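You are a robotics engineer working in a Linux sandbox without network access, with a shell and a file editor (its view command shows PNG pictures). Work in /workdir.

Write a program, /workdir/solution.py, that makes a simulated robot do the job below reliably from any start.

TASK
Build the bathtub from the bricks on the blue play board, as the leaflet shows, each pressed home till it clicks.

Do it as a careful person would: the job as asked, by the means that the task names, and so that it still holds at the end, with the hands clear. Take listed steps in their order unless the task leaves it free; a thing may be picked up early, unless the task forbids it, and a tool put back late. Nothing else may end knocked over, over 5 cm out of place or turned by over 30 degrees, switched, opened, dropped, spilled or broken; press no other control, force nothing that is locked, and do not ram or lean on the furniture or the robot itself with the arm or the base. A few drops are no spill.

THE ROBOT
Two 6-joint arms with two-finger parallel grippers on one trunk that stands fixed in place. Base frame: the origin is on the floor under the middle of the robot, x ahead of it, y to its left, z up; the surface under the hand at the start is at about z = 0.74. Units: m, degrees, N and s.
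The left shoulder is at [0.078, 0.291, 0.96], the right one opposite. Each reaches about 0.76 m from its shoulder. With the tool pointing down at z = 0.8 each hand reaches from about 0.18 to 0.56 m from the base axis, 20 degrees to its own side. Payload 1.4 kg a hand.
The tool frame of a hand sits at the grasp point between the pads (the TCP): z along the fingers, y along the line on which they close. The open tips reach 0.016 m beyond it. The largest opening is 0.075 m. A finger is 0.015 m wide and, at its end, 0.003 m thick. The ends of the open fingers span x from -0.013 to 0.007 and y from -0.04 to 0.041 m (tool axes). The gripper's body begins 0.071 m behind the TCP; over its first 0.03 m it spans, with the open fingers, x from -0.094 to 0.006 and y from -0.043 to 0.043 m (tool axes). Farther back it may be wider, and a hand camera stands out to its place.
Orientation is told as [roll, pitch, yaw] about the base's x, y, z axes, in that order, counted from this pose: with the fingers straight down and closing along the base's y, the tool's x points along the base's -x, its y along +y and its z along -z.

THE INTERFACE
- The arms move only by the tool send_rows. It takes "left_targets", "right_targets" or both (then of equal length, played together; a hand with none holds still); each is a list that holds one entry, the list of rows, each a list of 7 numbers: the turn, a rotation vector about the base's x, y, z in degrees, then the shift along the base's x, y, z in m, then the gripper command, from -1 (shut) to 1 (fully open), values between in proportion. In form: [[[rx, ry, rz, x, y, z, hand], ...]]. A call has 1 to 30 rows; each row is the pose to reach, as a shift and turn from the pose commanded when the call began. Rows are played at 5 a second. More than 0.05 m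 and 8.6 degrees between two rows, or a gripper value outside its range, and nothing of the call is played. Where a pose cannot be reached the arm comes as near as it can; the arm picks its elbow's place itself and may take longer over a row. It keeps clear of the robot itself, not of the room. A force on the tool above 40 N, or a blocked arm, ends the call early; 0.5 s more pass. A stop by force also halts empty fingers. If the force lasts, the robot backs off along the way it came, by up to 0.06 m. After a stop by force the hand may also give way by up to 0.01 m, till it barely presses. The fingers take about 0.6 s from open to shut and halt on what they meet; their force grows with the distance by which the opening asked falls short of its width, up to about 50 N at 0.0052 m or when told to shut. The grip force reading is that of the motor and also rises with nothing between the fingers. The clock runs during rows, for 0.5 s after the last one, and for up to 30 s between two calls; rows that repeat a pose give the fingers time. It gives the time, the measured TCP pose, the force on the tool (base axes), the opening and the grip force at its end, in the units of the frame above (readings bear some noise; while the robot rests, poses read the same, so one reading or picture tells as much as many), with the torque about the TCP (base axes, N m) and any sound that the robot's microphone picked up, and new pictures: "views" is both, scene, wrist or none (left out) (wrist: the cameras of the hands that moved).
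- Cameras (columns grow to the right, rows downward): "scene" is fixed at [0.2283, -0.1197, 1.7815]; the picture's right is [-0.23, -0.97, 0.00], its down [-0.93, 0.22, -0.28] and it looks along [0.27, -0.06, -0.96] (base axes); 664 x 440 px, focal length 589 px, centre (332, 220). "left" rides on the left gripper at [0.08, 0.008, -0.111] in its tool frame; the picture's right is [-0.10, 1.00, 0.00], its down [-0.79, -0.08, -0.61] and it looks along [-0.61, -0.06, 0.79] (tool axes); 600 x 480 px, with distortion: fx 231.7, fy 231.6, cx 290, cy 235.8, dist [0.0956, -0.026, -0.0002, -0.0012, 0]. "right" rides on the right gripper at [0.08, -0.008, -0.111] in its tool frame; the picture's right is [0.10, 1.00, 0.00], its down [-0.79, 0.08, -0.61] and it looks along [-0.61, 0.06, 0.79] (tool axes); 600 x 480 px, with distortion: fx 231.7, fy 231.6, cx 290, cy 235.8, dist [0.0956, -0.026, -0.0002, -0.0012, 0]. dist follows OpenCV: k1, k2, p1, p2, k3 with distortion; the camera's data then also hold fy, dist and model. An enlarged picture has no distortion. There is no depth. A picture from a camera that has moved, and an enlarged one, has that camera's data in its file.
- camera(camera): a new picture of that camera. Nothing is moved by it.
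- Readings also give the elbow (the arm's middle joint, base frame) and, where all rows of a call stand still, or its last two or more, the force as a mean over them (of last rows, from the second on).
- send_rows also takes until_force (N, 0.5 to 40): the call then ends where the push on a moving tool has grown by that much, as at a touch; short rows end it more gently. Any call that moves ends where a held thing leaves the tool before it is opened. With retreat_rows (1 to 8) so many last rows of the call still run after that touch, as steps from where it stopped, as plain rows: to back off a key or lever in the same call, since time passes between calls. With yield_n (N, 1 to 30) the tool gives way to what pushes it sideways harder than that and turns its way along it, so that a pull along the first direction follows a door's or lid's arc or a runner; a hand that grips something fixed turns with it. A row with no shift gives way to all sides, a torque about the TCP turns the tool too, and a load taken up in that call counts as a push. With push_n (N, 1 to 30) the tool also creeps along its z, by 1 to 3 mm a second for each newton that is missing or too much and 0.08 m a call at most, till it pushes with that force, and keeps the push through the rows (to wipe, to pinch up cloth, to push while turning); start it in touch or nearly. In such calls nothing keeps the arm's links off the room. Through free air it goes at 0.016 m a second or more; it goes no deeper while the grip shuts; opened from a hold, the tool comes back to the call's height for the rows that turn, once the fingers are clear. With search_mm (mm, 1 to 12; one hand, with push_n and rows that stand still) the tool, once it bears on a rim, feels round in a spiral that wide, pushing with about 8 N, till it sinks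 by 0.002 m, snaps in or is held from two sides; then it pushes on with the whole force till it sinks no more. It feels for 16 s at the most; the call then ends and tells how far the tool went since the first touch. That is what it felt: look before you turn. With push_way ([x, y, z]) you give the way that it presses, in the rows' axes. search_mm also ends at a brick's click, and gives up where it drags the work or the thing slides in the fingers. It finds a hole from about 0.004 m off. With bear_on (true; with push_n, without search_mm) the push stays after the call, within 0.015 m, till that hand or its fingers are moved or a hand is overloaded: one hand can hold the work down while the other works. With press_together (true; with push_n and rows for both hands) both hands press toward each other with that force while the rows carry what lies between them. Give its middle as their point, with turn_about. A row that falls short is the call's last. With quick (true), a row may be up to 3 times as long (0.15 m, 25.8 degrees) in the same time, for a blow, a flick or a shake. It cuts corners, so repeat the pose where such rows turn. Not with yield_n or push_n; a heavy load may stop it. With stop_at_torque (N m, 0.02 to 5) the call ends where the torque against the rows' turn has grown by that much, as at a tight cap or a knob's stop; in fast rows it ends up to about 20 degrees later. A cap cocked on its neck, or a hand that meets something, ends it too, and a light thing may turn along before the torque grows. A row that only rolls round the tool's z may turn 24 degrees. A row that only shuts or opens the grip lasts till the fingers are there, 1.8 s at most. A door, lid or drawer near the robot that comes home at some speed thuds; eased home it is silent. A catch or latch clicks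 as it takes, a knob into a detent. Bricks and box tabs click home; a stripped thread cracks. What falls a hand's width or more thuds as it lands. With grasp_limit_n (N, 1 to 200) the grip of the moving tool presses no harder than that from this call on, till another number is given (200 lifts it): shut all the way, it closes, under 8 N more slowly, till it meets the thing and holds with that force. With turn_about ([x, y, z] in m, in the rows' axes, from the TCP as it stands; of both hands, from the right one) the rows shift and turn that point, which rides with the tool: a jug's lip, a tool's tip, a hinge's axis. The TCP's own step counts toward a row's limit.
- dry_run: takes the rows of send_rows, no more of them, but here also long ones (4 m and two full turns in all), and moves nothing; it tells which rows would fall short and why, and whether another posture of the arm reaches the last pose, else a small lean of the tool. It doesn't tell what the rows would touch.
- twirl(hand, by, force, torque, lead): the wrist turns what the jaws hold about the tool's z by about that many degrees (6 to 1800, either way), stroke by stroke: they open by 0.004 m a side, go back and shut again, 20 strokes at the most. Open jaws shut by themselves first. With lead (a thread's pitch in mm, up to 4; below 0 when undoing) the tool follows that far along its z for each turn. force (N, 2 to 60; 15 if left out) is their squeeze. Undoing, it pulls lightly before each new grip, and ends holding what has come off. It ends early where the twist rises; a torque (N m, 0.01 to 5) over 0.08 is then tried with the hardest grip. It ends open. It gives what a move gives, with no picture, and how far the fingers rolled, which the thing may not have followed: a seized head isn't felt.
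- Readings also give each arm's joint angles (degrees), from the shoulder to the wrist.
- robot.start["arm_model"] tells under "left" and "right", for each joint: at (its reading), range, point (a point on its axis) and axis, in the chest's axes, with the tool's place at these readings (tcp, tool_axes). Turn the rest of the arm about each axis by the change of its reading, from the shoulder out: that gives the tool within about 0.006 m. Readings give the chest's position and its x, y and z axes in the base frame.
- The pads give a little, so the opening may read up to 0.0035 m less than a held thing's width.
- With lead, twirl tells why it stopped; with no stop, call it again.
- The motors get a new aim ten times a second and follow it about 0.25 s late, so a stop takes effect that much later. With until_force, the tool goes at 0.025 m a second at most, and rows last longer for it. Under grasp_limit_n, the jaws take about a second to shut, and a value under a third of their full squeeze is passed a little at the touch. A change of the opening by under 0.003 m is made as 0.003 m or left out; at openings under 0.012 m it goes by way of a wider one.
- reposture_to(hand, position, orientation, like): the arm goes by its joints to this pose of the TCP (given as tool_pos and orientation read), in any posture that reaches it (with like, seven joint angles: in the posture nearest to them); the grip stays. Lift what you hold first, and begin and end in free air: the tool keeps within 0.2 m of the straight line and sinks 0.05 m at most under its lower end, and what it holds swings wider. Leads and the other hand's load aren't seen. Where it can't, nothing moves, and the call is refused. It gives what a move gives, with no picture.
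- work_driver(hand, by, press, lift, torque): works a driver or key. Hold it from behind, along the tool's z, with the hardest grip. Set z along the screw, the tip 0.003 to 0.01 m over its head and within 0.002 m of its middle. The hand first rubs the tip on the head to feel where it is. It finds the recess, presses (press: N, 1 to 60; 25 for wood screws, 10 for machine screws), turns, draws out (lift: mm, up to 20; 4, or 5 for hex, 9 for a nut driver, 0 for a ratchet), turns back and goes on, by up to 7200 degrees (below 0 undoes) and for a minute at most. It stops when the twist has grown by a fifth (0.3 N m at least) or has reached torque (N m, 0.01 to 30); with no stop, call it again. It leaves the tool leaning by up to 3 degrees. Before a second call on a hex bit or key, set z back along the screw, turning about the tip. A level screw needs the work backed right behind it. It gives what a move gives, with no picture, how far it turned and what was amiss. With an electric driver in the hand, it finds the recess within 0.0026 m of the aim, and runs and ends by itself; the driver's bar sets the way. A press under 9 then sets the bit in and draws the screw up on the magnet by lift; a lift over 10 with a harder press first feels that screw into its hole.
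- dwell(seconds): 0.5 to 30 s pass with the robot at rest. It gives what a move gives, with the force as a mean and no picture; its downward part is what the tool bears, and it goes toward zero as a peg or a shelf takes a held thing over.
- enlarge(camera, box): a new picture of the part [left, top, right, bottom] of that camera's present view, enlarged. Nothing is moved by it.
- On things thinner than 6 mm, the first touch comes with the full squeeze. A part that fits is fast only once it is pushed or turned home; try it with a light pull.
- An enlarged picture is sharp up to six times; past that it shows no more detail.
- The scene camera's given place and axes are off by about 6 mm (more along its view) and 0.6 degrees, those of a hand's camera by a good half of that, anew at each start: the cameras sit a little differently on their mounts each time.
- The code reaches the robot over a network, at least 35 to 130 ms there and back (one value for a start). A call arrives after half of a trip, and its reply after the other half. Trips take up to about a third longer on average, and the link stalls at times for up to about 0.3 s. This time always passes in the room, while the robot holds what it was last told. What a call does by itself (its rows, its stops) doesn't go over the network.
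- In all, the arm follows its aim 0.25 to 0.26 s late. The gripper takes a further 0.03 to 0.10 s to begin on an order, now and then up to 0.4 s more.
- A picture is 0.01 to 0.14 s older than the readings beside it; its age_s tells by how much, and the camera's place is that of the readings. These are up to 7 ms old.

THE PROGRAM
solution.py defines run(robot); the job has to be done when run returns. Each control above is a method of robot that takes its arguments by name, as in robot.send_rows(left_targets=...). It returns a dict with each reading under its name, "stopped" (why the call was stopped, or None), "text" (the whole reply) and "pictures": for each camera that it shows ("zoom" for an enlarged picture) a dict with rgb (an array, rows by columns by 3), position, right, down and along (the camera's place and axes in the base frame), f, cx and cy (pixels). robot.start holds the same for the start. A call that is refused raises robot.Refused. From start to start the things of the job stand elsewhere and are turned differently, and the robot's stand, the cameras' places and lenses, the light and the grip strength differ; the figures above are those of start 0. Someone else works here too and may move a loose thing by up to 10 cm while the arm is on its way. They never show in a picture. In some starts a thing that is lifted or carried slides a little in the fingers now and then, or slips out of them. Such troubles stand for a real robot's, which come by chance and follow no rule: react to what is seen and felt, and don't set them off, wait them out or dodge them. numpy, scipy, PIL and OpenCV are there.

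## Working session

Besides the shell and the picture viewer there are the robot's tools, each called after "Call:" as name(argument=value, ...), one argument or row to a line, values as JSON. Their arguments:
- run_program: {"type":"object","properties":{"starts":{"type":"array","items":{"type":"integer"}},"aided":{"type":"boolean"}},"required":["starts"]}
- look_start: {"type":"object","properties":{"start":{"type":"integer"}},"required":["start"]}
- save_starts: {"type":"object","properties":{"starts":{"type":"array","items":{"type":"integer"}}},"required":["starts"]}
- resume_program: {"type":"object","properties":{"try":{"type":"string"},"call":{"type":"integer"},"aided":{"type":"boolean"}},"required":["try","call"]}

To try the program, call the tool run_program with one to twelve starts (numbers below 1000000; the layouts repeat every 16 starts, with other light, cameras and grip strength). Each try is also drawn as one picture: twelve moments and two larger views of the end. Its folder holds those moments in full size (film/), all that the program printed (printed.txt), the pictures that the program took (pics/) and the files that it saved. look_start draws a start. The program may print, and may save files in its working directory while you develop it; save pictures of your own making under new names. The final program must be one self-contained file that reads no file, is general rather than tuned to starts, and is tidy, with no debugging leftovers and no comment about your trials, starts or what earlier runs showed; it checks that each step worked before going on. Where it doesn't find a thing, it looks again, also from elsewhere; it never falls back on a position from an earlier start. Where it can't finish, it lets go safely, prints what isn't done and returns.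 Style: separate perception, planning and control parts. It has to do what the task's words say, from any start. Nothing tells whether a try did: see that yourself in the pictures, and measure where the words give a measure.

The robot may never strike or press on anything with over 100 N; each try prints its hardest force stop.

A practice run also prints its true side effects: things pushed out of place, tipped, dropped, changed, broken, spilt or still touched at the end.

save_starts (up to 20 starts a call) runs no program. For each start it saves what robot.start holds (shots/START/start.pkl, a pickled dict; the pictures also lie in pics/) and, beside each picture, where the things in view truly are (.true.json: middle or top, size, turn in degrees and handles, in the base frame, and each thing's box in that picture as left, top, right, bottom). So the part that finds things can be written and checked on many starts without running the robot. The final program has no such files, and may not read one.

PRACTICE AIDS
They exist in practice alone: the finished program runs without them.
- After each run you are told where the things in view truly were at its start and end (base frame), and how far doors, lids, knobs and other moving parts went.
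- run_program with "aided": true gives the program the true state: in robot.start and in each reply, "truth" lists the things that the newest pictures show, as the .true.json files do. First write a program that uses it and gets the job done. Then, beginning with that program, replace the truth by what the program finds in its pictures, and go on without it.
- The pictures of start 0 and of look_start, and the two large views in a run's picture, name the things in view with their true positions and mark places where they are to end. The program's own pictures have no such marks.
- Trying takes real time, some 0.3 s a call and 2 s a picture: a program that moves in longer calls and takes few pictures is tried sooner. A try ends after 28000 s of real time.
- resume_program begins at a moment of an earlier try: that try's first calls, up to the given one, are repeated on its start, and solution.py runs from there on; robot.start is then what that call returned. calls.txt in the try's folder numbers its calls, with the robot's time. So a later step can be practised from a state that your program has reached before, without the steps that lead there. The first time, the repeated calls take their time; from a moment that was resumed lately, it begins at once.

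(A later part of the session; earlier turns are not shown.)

```bash
cd /workdir/dev; wc -l *.py; cat mk.sh; cat g0_geom.py g0b_bricks.py
```

```text
    93 g0_geom.py
   102 g0b_bricks.py
   387 g1_vision.py
    89 g2_kin.py
   537 g3_survey.py
   486 g4_plan.py
   228 g5_arm.py
   385 g6_build.py
    22 kin0.py
    15 mont.py
    14 plot.py
     8 rec.py
    44 replay.py
    27 util.py
    21 x_arm0.py
    43 x_arm1.py
   594 x_base.py
    47 x_dev.py
    88 x_tail.py
  3230 total
#!/bin/bash
cd /workdir/dev; cat g0_geom.py g0b_bricks.py g1_vision.py g3_survey.py g2_kin.py g4_plan.py g5_arm.py $(ls g6_*.py 2>/dev/null) "$@" > /workdir/solution.py; python -m py_compile /workdir/solution.py
from collections import Counter
from copy import copy
from dataclasses import dataclass, field, replace
from functools import cache
from itertools import chain, cycle, product

import cv2
import numpy as np
from scipy.spatial.transform import Rotation

cv2.setNumThreads(1)

# =============================================================================
# Geometry (millimetres and degrees; a pose is a 4 x 4 matrix)
# =============================================================================

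X, Y, Z = np.eye(3)


def pose(rotation=None, position=(0, 0, 0)):
    result = np.eye(4)
    if rotation is not None:
        result[:3, :3] = rotation
    result[:3, 3] = position
    return result


def shift(x=0.0, y=0.0, z=0.0):
    return pose(None, (x, y, z))


def turn(vector):
    """Rotation matrix of a rotation vector in degrees."""
    return cv2.Rodrigues(np.radians(np.asarray(vector, float)))[0]


def turn_of(rotation):
    return Rotation.from_matrix(rotation).as_rotvec(degrees=True)


def spin(axis, angle):
    return pose(turn(axis * angle))


def inverse(p):
    return pose(p[:3, :3].T, -p[:3, :3].T @ p[:3, 3])


def apply(p, points):
    return np.asarray(points, float) @ p[:3, :3].T + p[:3, 3]


def unit(v):
    return v / (np.linalg.norm(v, axis=-1, keepdims=True) + 1e-12)


def norm(v):
    return float(np.linalg.norm(v))


def wrap(angle, period=360.0):
    return (angle + period / 2) % period - period / 2


def heading(v):
    return float(np.degrees(np.arctan2(v[1], v[0])))


def angle_between(a, b):
    return float(np.degrees(np.arccos(np.clip(unit(a) @ unit(b), -1, 1))))


def turn_onto(a, b):
    """The smallest rotation that takes direction a to direction b."""
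    return turn(unit(np.cross(a, b)) * angle_between(a, b))


def difference(a, b):
    """Shift and turn (in the outer frame) that lead from pose b to pose a."""
    return np.r_[a[:3, 3] - b[:3, 3], turn_of(a[:3, :3] @ b[:3, :3].T)]


def nudged(p, step):
    return pose(turn(step[3:]) @ p[:3, :3], p[:3, 3] + step[:3])


def blend(a, b, share):
    return nudged(a, share * difference(b, a))


def first(options):
    """The first option that is not None."""
    return next((option for option in options if option is not None), None)


# =============================================================================
# The bricks and the leaflet
# =============================================================================

PITCH, BRICK, PLATE = 16.0, 19.2, 6.4
STUD_HEIGHT, STUD_RADIUS, HOLE_RADIUS, PLAY = 4.15, 4.63, 2.9, 0.3
TABLE, BOARD = 740.0, 747.0
COLOURS = {"green": (10, 65, 22), "yellow": (170, 115, 10), "white": (190, 190, 190), "blue": (10, 40, 115),
           "pink": (170, 85, 115), "brown": (60, 35, 25), "purple": (55, 25, 100), "grey": (85, 85, 85),
           "red": (130, 15, 20)}


@dataclass(frozen=True)
class Kind:
    """A sort of brick. Its frame lies in the middle of its underside, with x along its length."""

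    colour: str
    studs_x: int
    studs_y: int
    height: float
    round: bool = False

    def __str__(self):
        shape = "round brick" if self.round else "plate" if self.height == PLATE else "brick"
        return f"{self.colour} {self.studs_y}x{self.studs_x} {shape}"

    @property
    def half(self):
        return np.array([self.studs_x * PITCH / 2 - PLAY, self.studs_y * PITCH / 2 - PLAY, self.height / 2])

    @property
    def studs(self):
        return np.array([[(i - (self.studs_x - 1) / 2) * PITCH, (j - (self.studs_y - 1) / 2) * PITCH, 0]
                         for i in range(self.studs_x) for j in range(self.studs_y)])

    @property
    def corners(self):
        return np.array(list(product((-1, 1), (-1, 1), (0, 2)))) * self.half

    @property
    def symmetry(self):
        """The smallest turn about its upright that leaves it looking the same."""
        return 180 if self.studs_x != self.studs_y else 90 if self.studs_x > 1 else 1


BASE = Kind("green", 10, 6, PLATE)
FOOT = Kind("yellow", 4, 2, BRICK)
FLOOR = Kind("white", 8, 2, PLATE)
WATER = Kind("blue", 3, 2, PLATE)
SIDE = Kind("white", 6, 1, BRICK)
END = Kind("white", 4, 1, BRICK)
BATHER = Kind("pink", 2, 2, BRICK, True)
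TRAY = Kind("brown", 4, 1, PLATE)
SOAP = Kind("purple", 2, 1, BRICK)
PIPE = Kind("grey", 2, 1, BRICK)
HOT = Kind("red", 1, 1, BRICK, True)
COLD = Kind("blue", 1, 1, BRICK, True)
SPOUT = Kind("grey", 2, 2, BRICK)


@dataclass(frozen=True)
class Step:
    """A brick's place on the base: the column and row of its middle, and its height in plates."""

    number: int
    kind: Kind
    column: float
    row: float
    level: int
    crosswise: bool = False

    @property
    def place(self):
        return pose(turn(90 * self.crosswise * Z),
                    ((self.column - 4.5) * PITCH, (self.row - 2.5) * PITCH, self.level * PLATE))


LEAFLET = [
    Step(2, FOOT, 2.5, 2.5, 1, True), Step(2, FOOT, 6.5, 2.5, 1, True),
    Step(3, FLOOR, 4.5, 1.5, 4), Step(3, FLOOR, 4.5, 3.5, 4),
    Step(4, WATER, 3, 2.5, 5), Step(4, WATER, 6, 2.5, 5),
    Step(5, SIDE, 4.5, 4, 5), Step(5, SIDE, 4.5, 1, 5),
    Step(6, END, 1, 2.5, 5, True), Step(6, END, 8, 2.5, 5, True),
    Step(7, BATHER, 3.5, 2.5, 6), Step(7, TRAY, 6, 2.5, 8, True),
    Step(8, SOAP, 6, 2.5, 9, True), Step(8, PIPE, 8, 2.5, 8, True),
    Step(9, COLD, 8, 4, 8), Step(9, HOT, 8, 1, 8),
    Step(10, PIPE, 8, 2.5, 11, True),
    Step(11, SPOUT, 7.5, 2.5, 14),
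]
KINDS = [BASE, *dict.fromkeys(step.kind for step in LEAFLET)]


def is_symmetric(built):
    """Whether the tub with so many bricks looks the same after a half turn."""
    return all(replace(step, column=9 - step.column, row=5 - step.row) in LEAFLET[:built] for step in LEAFLET[:built])


def facing_right(place, built):
    """Of two poses in which the tub looks the same, the one with the tap end toward the robot's right."""
    return place @ spin(Z, 180) if is_symmetric(built) and place[1, 0] > 0 else place
```

```bash
cd /workdir/dev; cat g1_vision.py
```

```text
# =============================================================================
# Perception: fitting the edges of known shapes to pictures
# =============================================================================

OUTLINE, STUD_RIM, HOLE_RIM, STUD_SIDE = range(4)
GAMMA = 2.2


class Model:
    """Edges and solids of one brick or of several that are stacked square to each other."""

    def __init__(self, members, spacing=2.0, rim_points=12):
        self.members = members
        boxes, cylinders, edges = [], [], []
        for index, (kind, place) in enumerate(members):
            centre = place[:3, 3]
            half = np.abs(place[:3, :3] @ kind.half)
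            top = centre[2] + kind.height
            if kind.round:
                cylinders.append([*centre[:2], half[0], centre[2], top, index, OUTLINE])
                count = int(2 * np.pi * half[0] / spacing)
                edges += [self._circle(centre[:2], z, half[0], count, OUTLINE, index) for z in (centre[2], top)]
            else:
                low, high = centre - half * [1, 1, 0], centre + half * [1, 1, 2]
                boxes.append([low, high])
                edges += self._box_edges(low, high, spacing, index)
            for stud in apply(place, kind.studs):
                cylinders.append([*stud[:2], STUD_RADIUS, top, top + STUD_HEIGHT, index, STUD_SIDE])
                edges.append(self._circle(stud[:2], top + STUD_HEIGHT, STUD_RADIUS, rim_points, STUD_RIM, index))
                edges.append(self._circle(stud[:2], top + STUD_HEIGHT, HOLE_RADIUS, rim_points, HOLE_RIM, index))
        self.boxes = np.array(boxes, np.float32).reshape(-1, 2, 3)
        cylinders = np.array(cylinders, np.float32)
        feet = np.c_[cylinders[:, :2], cylinders[:, 3] + 1]
        self.cylinders = cylinders[~self._in_boxes(feet)]
        edges = np.vstack(edges)
        self.edges = edges[~self._in_boxes(edges[:, :3])]
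        self.low, self.high = self.edges[:, :3].min(0), self.edges[:, :3].max(0)
        self.centre = (self.low + self.high) / 2
        self.corners = np.array(list(product(*zip(self.low, self.high))))

    @staticmethod
    def _circle(centre, z, radius, count, label, index):
        a = (np.arange(count) + 0.5) * 2 * np.pi / count
        rows = np.zeros((count, 8))
        rows[:, 0], rows[:, 1], rows[:, 2] = centre[0] + radius * np.cos(a), centre[1] + radius * np.sin(a), z
        rows[:, 3], rows[:, 4], rows[:, 6], rows[:, 7] = -np.sin(a), np.cos(a), label, index
        return rows

    @staticmethod
    def _box_edges(low, high, spacing, index):
        result = []
        for axis in range(3):
            a, b = [i for i in range(3) if i != axis]
            count = max(2, int((high[axis] - low[axis] - 2) / spacing))
            for u in (low[a], high[a]):
                for v in (low[b], high[b]):
                    rows = np.zeros((count, 8))
                    rows[:, axis] = np.linspace(low[axis] + 1.5, high[axis] - 1.5, count)
                    rows[:, a], rows[:, b], rows[:, 3 + axis], rows[:, 7] = u, v, 1, index
                    result.append(rows)
        return result

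    def _in_boxes(self, points):
        p = points[:, None]
        return ((p > self.boxes[:, 0] + 0.3) & (p < self.boxes[:, 1] - 0.3)).all(2).any(1)

    def hides(self, points, eye, grow=-0.12):
        """Which points the model's solids hide from the eye (both in the model's frame)."""
        p = np.asarray(points, np.float32)
        d = unit(np.asarray(eye, np.float32) - p).astype(np.float32)
        d[np.abs(d) < 1e-6] = 1e-6
        hidden = np.zeros(len(p), bool)
        for low, high in self.boxes:
            t0, t1 = (low - grow - p) / d, (high + grow - p) / d
            leave = np.maximum(t0, t1).min(1)
            hidden |= (np.minimum(t0, t1).max(1) < leave) & (leave > 0)
        rest = np.flatnonzero(~hidden)
        p, d, c = p[rest, :, None], d[rest, :, None], self.cylinders.T
        ox, oy = p[:, 0] - c[0], p[:, 1] - c[1]
        flat = d[:, 0] ** 2 + d[:, 1] ** 2
        room = (c[2] + grow) ** 2 * flat - (ox * d[:, 1] - oy * d[:, 0]) ** 2
        i, j = np.nonzero(room > 0)
        p, d, flat = p[i, :, 0], d[i, :, 0], flat[i, 0]
        middle, reach = -(ox[i, j] * d[:, 0] + oy[i, j] * d[:, 1]) / flat, np.sqrt(room[i, j]) / flat
        t0, t1 = (c[3, j] - grow - p[:, 2]) / d[:, 2], (c[4, j] + grow - p[:, 2]) / d[:, 2]
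        leave = np.minimum(middle + reach, np.maximum(t0, t1))
        hit = (np.maximum(middle - reach, np.minimum(t0, t1)) < leave) & (leave > 0)
        hidden[rest[i[hit]]] = True
        return hidden

    def distance(self, points):
        """How far each point is from the model's solids (0 inside)."""
        p, c = np.asarray(points, np.float32)[:, None], self.cylinders
        outside = np.maximum(np.maximum(self.boxes[:, 0] - p, p - self.boxes[:, 1]), 0)
        aside = np.maximum(np.linalg.norm(p[..., :2] - c[:, :2], axis=2) - c[:, 2], 0)
        beyond = np.maximum(np.maximum(c[:, 3] - p[..., 2], p[..., 2] - c[:, 4]), 0)
        return np.c_[np.linalg.norm(outside, axis=2), np.hypot(aside, beyond)].min(1)

    def seen_from(self, eye):
        """Rows of (point, tangent, label, member) for all edges that face the eye."""
        rows = [self.edges]
        for shares, group in (([0.5], STUD_SIDE), (np.linspace(0.1, 0.9, 8), OUTLINE)):
            c = self.cylinders[self.cylinders[:, 6] == group]
            to_eye = eye[:2] - c[:, :2]
            base = np.arctan2(to_eye[:, 1], to_eye[:, 0])
            spread = np.arccos(np.clip(c[:, 2] / np.linalg.norm(to_eye, axis=1), 0, 1))
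            for a in (base + spread, base - spread):
                for share in shares:
                    side = np.zeros((len(c), 8))
                    side[:, 0], side[:, 1] = c[:, 0] + c[:, 2] * np.cos(a), c[:, 1] + c[:, 2] * np.sin(a)
                    side[:, 2], side[:, 5] = c[:, 3] + share * (c[:, 4] - c[:, 3]), 1
                    side[:, 6], side[:, 7] = group, c[:, 5]
                    rows.append(side)
        rows = np.vstack(rows)
        return rows[~self.hides(rows[:, :3], eye)]


class Picture:
    """An undistorted picture, the camera's pose in the room, and its edge strengths."""

    def __init__(self, rgb, f, centre, camera=None):
        self.rgb, self.f, self.centre, self.camera = np.ascontiguousarray(rgb), f, centre, camera
        self.size = np.array(self.rgb.shape[1::-1])
        self.smooth = cv2.GaussianBlur(self.rgb.astype(np.float32), (0, 0), 0.8) + 14
        self.light = cv2.GaussianBlur((self.rgb.astype(np.float32) + 14) ** GAMMA, (0, 0), 0.8)
        self.blocked = np.zeros(self.rgb.shape[:2], np.uint8)
        self._responses = {}

    @classmethod
    def read(cls, data):
        axes = Rotation.from_matrix(np.array([data["right"], data["down"], data["along"]]).T).as_matrix()
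        return cls(data["rgb"], data["f"], np.array([data["cx"], data["cy"]]) - 0.5,
                   pose(axes, 1000 * np.asarray(data["position"])))

    def masked(self, blocked):
        """The same picture with other pixels left out."""
        other = copy(self)
        other.blocked, other._responses = blocked, {}
        return other

    def project(self, points):
        points = np.asarray(points, float)
        return self.f * points[..., :2] / np.maximum(points[..., 2:], 1.0) + self.centre

    def ray(self, pixels):
        flat = (np.asarray(pixels, float) - self.centre) / self.f
        return np.concatenate([flat, np.ones_like(flat[..., :1])], -1)

    def usable(self, pixels, margin=3):
        inside = ((pixels >= margin) & (pixels < self.size - margin)).all(-1)
        at = np.clip(pixels.round().astype(int), 0, self.size - 1)
        return inside & (self.blocked[at[..., 1], at[..., 0]] == 0)

    def sample(self, image, pixels):
        return cv2.remap(image, pixels.astype(np.float32), None, cv2.INTER_LINEAR, borderMode=cv2.BORDER_REPLICATE)

    def responses(self, step):
        """For eight directions: how clearly an edge with that normal runs through each cell."""
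        if step not in self._responses:
            small = np.log(cv2.GaussianBlur(self.smooth, (0, 0), max(0.3, 0.35 * step)))
            gx, gy = cv2.Sobel(small, cv2.CV_32F, 1, 0, scale=1 / 8), cv2.Sobel(small, cv2.CV_32F, 0, 1, scale=1 / 8)
            xx, yy, xy = [cv2.transform(v, np.ones((1, 3), np.float32) / 3) for v in (gx * gx, gy * gy, gx * gy)]
            scale = (self.blocked == 0) / (xx + yy + (0.02 / step ** 0.5) ** 2)
            fields = [cv2.resize((v * scale).astype(np.float32), None, fx=1 / step, fy=1 / step,
                                 interpolation=cv2.INTER_AREA) for v in (xx - yy, 2 * xy)]
            a = np.arange(8) * np.pi / 4
            self._responses[step] = np.array([fields[0] * np.float32(np.cos(t)) + fields[1] * np.float32(np.sin(t))
                                              for t in a])
        return self._responses[step]


def project_edges(picture, rows, place):
    """Camera points, pixels and picture normals of edge rows of a model at this pose."""
    points = apply(place, rows[:, :3])
    pixels = picture.project(points)
    tangents = picture.project(points + 0.1 * rows[:, 3:6] @ place[:3, :3].T) - pixels
    return points, pixels, unit(tangents[:, ::-1] * [1, -1])


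def visible_edges(picture, model, place, screens=()):
    """Edge rows of the model that show in the picture; screens are other (model, pose) pairs."""
    rows = model.seen_from(inverse(place)[:3, 3])
    points = apply(place, rows[:, :3])
    keep = picture.usable(picture.project(points)) & (points[:, 2] > 20)
    for other, other_place in screens:
        back = inverse(other_place)
        keep[keep] = ~other.hides(apply(back, points[keep]), back[:3, 3], grow=0.6)
    return rows[keep]


@dataclass
class Fit:
    place: np.ndarray
    rows: np.ndarray
    support: np.ndarray
    information: np.ndarray

    @property
    def score(self):
        return float(self.support.mean()) if len(self.support) >= 12 else 0.0

    @property
    def weakest(self):
        """The score of the worst row or column of studs; it is low if the fit is a whole stud off."""
        scores = [self.score]
        for along in self.rows[:, :2].T if self.score else ():
            bands = ((along - along.min()) / PITCH).astype(int)
            scores += [self.support[bands == band].mean() for band in set(bands) if (bands == band).sum() >= 16]
        return min(scores)


def find_edges(picture, pixels, normals, reach):
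    """Signed distance to the most likely edge along each normal, and that edge's contrast."""
    steps = np.arange(-reach - 2, reach + 3, dtype=np.float32)
    profile = picture.sample(picture.light, pixels[:, None] + steps[None, :, None] * normals[:, None])
    profile /= profile.mean(1, keepdims=True)
    slope = np.sqrt(((profile[:, 2:] - profile[:, :-2]) ** 2).mean(2)) / (2 * GAMMA)
    before, here, after = slope[:, :-2], slope[:, 1:-1], slope[:, 2:]
    merit = ((here >= before) & (here > after)) * np.sqrt(here) * np.exp(-0.7 * (steps[2:-2] / reach) ** 2)
    index = np.arange(len(pixels)), merit.argmax(1)
    a, b, c = before[index], here[index], after[index]
    offset = steps[2:-2][index[1]] + np.clip(0.5 * (a - c) / np.minimum(a - 2 * b + c, -1e-9), -0.5, 0.5)
    return offset, b * (merit[index] > 0)


def adjust(sights, place, reach, prior):
    """One round of pulling edge rows onto the picture's edges; sights are (picture, rows) pairs."""
    matches = []
    for picture, rows in sights:
        _, pixels, normals = project_edges(picture, rows, place)
        offset, contrast = find_edges(picture, pixels, normals, reach)
        matches.append((picture, rows[:, :3], pixels + offset[:, None] * normals, normals, clarity(contrast)))
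    for width in (0.8, 0.5, 0.35):
        information, pull = np.zeros((6, 6)), np.zeros(6)
        for picture, model_points, found, normals, trust in matches:
            points = apply(place, model_points)
            miss = ((found - picture.project(points)) * normals).sum(1)
            along = picture.f / points[:, 2:] * np.c_[normals, -(normals * points[:, :2]).sum(1) / points[:, 2]]
            jacobian = np.c_[along, np.radians(np.cross(points - place[:3, 3], along))]
            weight = trust / (1 + (miss / (width * reach)) ** 2) ** 2 / (0.5 + 0.25 * reach) ** 2
            information += jacobian.T @ (weight[:, None] * jacobian)
            pull += jacobian.T @ (weight * miss)
        matrix = information + 0.02 * np.eye(6)
        if prior is not None:
            matrix, pull = matrix + prior[1], pull + prior[1] @ difference(prior[0], place)
        place = nudged(place, np.linalg.solve(matrix, pull))
    return place, information


def clarity(contrast):
    return contrast ** 2 / (contrast ** 2 + 0.012 ** 2)


def support_of(picture, rows, place):
    """For each edge row, from 0 to 1: whether the picture has an edge there."""
    if not len(rows):
        return np.zeros(0)
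    _, pixels, normals = project_edges(picture, rows, place)
    offset, contrast = find_edges(picture, pixels, normals, 3)
    return clarity(contrast) * np.exp(-0.5 * (offset / 1.0) ** 2)


def belief(place, axes, shifts, turns):
    """A prior for refine: the pose with its spreads along and about the given axes (camera frame)."""
    information = np.zeros((6, 6))
    information[:3, :3] = axes @ np.diag(np.asarray(shifts, float) ** -2) @ axes.T
    information[3:, 3:] = axes @ np.diag(np.asarray(turns, float) ** -2) @ axes.T
    return place, information


def refine(picture, model, place, reaches=(6, 4, 3, 2), screens=(), prior=None):
    """Fit the model's pose (camera frame) to the picture's edges."""
    information, rows = np.zeros((6, 6)), None
    for number, reach in enumerate(reaches):
        if number % 2 == 0:
            rows = visible_edges(picture, model, place, screens)
        if len(rows) < 12:
            return Fit(place, rows, np.zeros(len(rows)), information)
        place, information = adjust([(picture, rows)], place, reach, prior)
    return Fit(place, rows, support_of(picture, rows, place), information)


def slide(picture, rows, place, reach, step, weights=None):
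    """Edge agreement for every shift of the projected edges within reach (pixels)."""
    cells = int(np.ceil(reach / step))
    maps = picture.responses(step)
    _, pixels, normals = project_edges(picture, rows, place)
    at = ((pixels + 0.5) / step - 0.5).round().astype(int)
    bins = np.round(np.arctan2(normals[:, 1], normals[:, 0]) / (np.pi / 8)).astype(int) % 8
    total = np.zeros((2 * cells + 1, 2 * cells + 1), np.float32)
    weights = np.ones(len(rows)) if weights is None else weights
    height, width = maps.shape[1:]
    for (x, y), b, w in zip(at.tolist(), bins.tolist(), weights.tolist()):
        x0, x1, y0, y1 = max(x - cells, 0), min(x + cells + 1, width), max(y - cells, 0), min(y + cells + 1, height)
        if x0 < x1 and y0 < y1:
            total[y0 - y + cells:y1 - y + cells, x0 - x + cells:x1 - x + cells] += w * maps[b, y0:y1, x0:x1]
    return total / max(weights.sum(), 1e-9)


def peaks(table, count, step):
    """The best local maxima of a table from slide, as (value, shift in pixels)."""
    rows, columns = np.nonzero(table >= cv2.dilate(table, np.ones((5, 5), np.uint8)))
    order = np.argsort(-table[rows, columns])[:count]
    return [(float(table[rows[i], columns[i]]), step * (np.array([columns[i], rows[i]]) - len(table) // 2))
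            for i in order]


def moved_in_view(picture, model, place, pixels):
    """The pose moved across the line of sight so that the model shows shifted by these pixels."""
    centre = apply(place, model.centre)
    return shift(*(np.asarray(pixels) * centre[2] / picture.f), 0) @ place


# A finger in the tool's frame; y counts outward from its pad.
TIP, WIDEST = 16.0, 75.0
FINGER_TIP_OUTER, FINGER_KINK, FINGER_ROOT = (6.6, 2.5, TIP), (5.9, 7.5, -10.8), (6.6, 29.6, -65.4)
FINGER_TIP_FRONT, FINGER_TIP_BACK, FINGER_BACK = (5.1, 0.0, 16.5), (-8.0, 0.0, 15.7), (-41.6, 1.4, -24.0)


def on_finger(points, opening, side):
    return (np.array(points, float) + [0, opening / 2, 0]) * [1, side, 1]


def finger_edges(opening):
    rows = []
    for side in (-1, 1):
        for a, b, shares in ((FINGER_TIP_OUTER, FINGER_KINK, np.linspace(0.12, 0.9, 14)),
                             (FINGER_KINK, FINGER_ROOT, np.linspace(0.08, 0.7, 14)),
                             (FINGER_TIP_FRONT, FINGER_TIP_BACK, np.linspace(0.2, 0.8, 4 * (opening > 50))),
                             (FINGER_TIP_OUTER, FINGER_TIP_FRONT, np.linspace(0.3, 0.7, 3))):
            a, b = on_finger([a, b], opening, side)
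            rows += [[*(a + share * (b - a)), *unit(b - a), OUTLINE, 0] for share in shares]
    return np.array(rows)


def locate_fingers(shots, guess):
    """The tool's pose in the hand camera's frame, from (picture, opening) pairs."""
    sights = []
    for picture, opening in shots:
        rows = finger_edges(opening)
        sights.append((picture, rows[picture.usable(picture.project(apply(guess, rows[:, :3])))]))
    prior, best = belief(guess, np.eye(3), (5, 5, 6), (0.25, 0.25, 0.25)), (0.0, guess)
    for depth in (-8, -4, 0, 4, 8):
        place = nudged(guess, np.r_[depth * unit(guess[:3, 3]), 0, 0, 0])
        table = sum(slide(picture, rows, place, 50, 2) for picture, rows in sights)
        place = shift(*peaks(table, 1, 2)[0][1] * (place[2, 3] + 10) / sights[0][0].f, 0) @ place
        for reach in (6, 4, 3, 2, 2):
            place = adjust(sights, place, reach, prior)[0]
        score = np.concatenate([support_of(picture, rows, place) for picture, rows in sights]).mean()
        best = max(best, (score, place), key=lambda entry: entry[0])
    return best


def gripper_mask(picture, tool, opening, inner_faces=True):
    """The pixels that the gripper covers; a held brick lies in front of the inner faces."""
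    tip = [FINGER_TIP_OUTER, FINGER_TIP_FRONT, FINGER_KINK, (6, 0, -10.8)]
    root = [FINGER_KINK, (6, 0, -10.8), FINGER_ROOT, (6.6, 2, -65.4)]
    if inner_faces:
        tip, root = tip + [FINGER_TIP_BACK, FINGER_BACK], root + [FINGER_BACK, (-80, 3, -62), (-80, 29, -62)]
    solids = [on_finger(part, opening, side) for part in (tip, root) for side in (-1, 1)]
    solids.append(np.array([(x, y, z) for x in (9, -94) for y in (-70, 70) for z in (-61, -75)], float))
    mask = np.zeros_like(picture.blocked)
    for solid in solids:
        corners = np.clip(picture.project(apply(tool, solid)), -2e4, 2e4).round().astype(np.int32)
        cv2.fillConvexPoly(mask, cv2.convexHull(corners), 1)
    margin = int(3 + 0.4 * picture.f / 150)
    return cv2.dilate(mask, np.ones((2 * margin + 1, 2 * margin + 1), np.uint8))


def finger_back(z):
    """Where a finger's slanted back is along the tool's x."""
    return FINGER_TIP_BACK[0] - 0.84 * (TIP - z)


class Fingers:
    """Screens those edges of a held brick that lie under the pads or behind the fingers."""

    def __init__(self, picture, tool, opening):
        self.tool, self.opening = tool, opening
        self.picture = picture.masked(gripper_mask(picture, tool, opening, inner_faces=False))

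    def hides(self, points, eye, grow):
        x, y, z = points.T
        pinched = (np.abs(np.abs(y) - self.opening / 2) < 1.5) & (z < TIP + 1) & (x > finger_back(z) - 1.5)
        return (x < 7.5) & (pinched | ~self.picture.usable(self.picture.project(apply(self.tool, points))))
```

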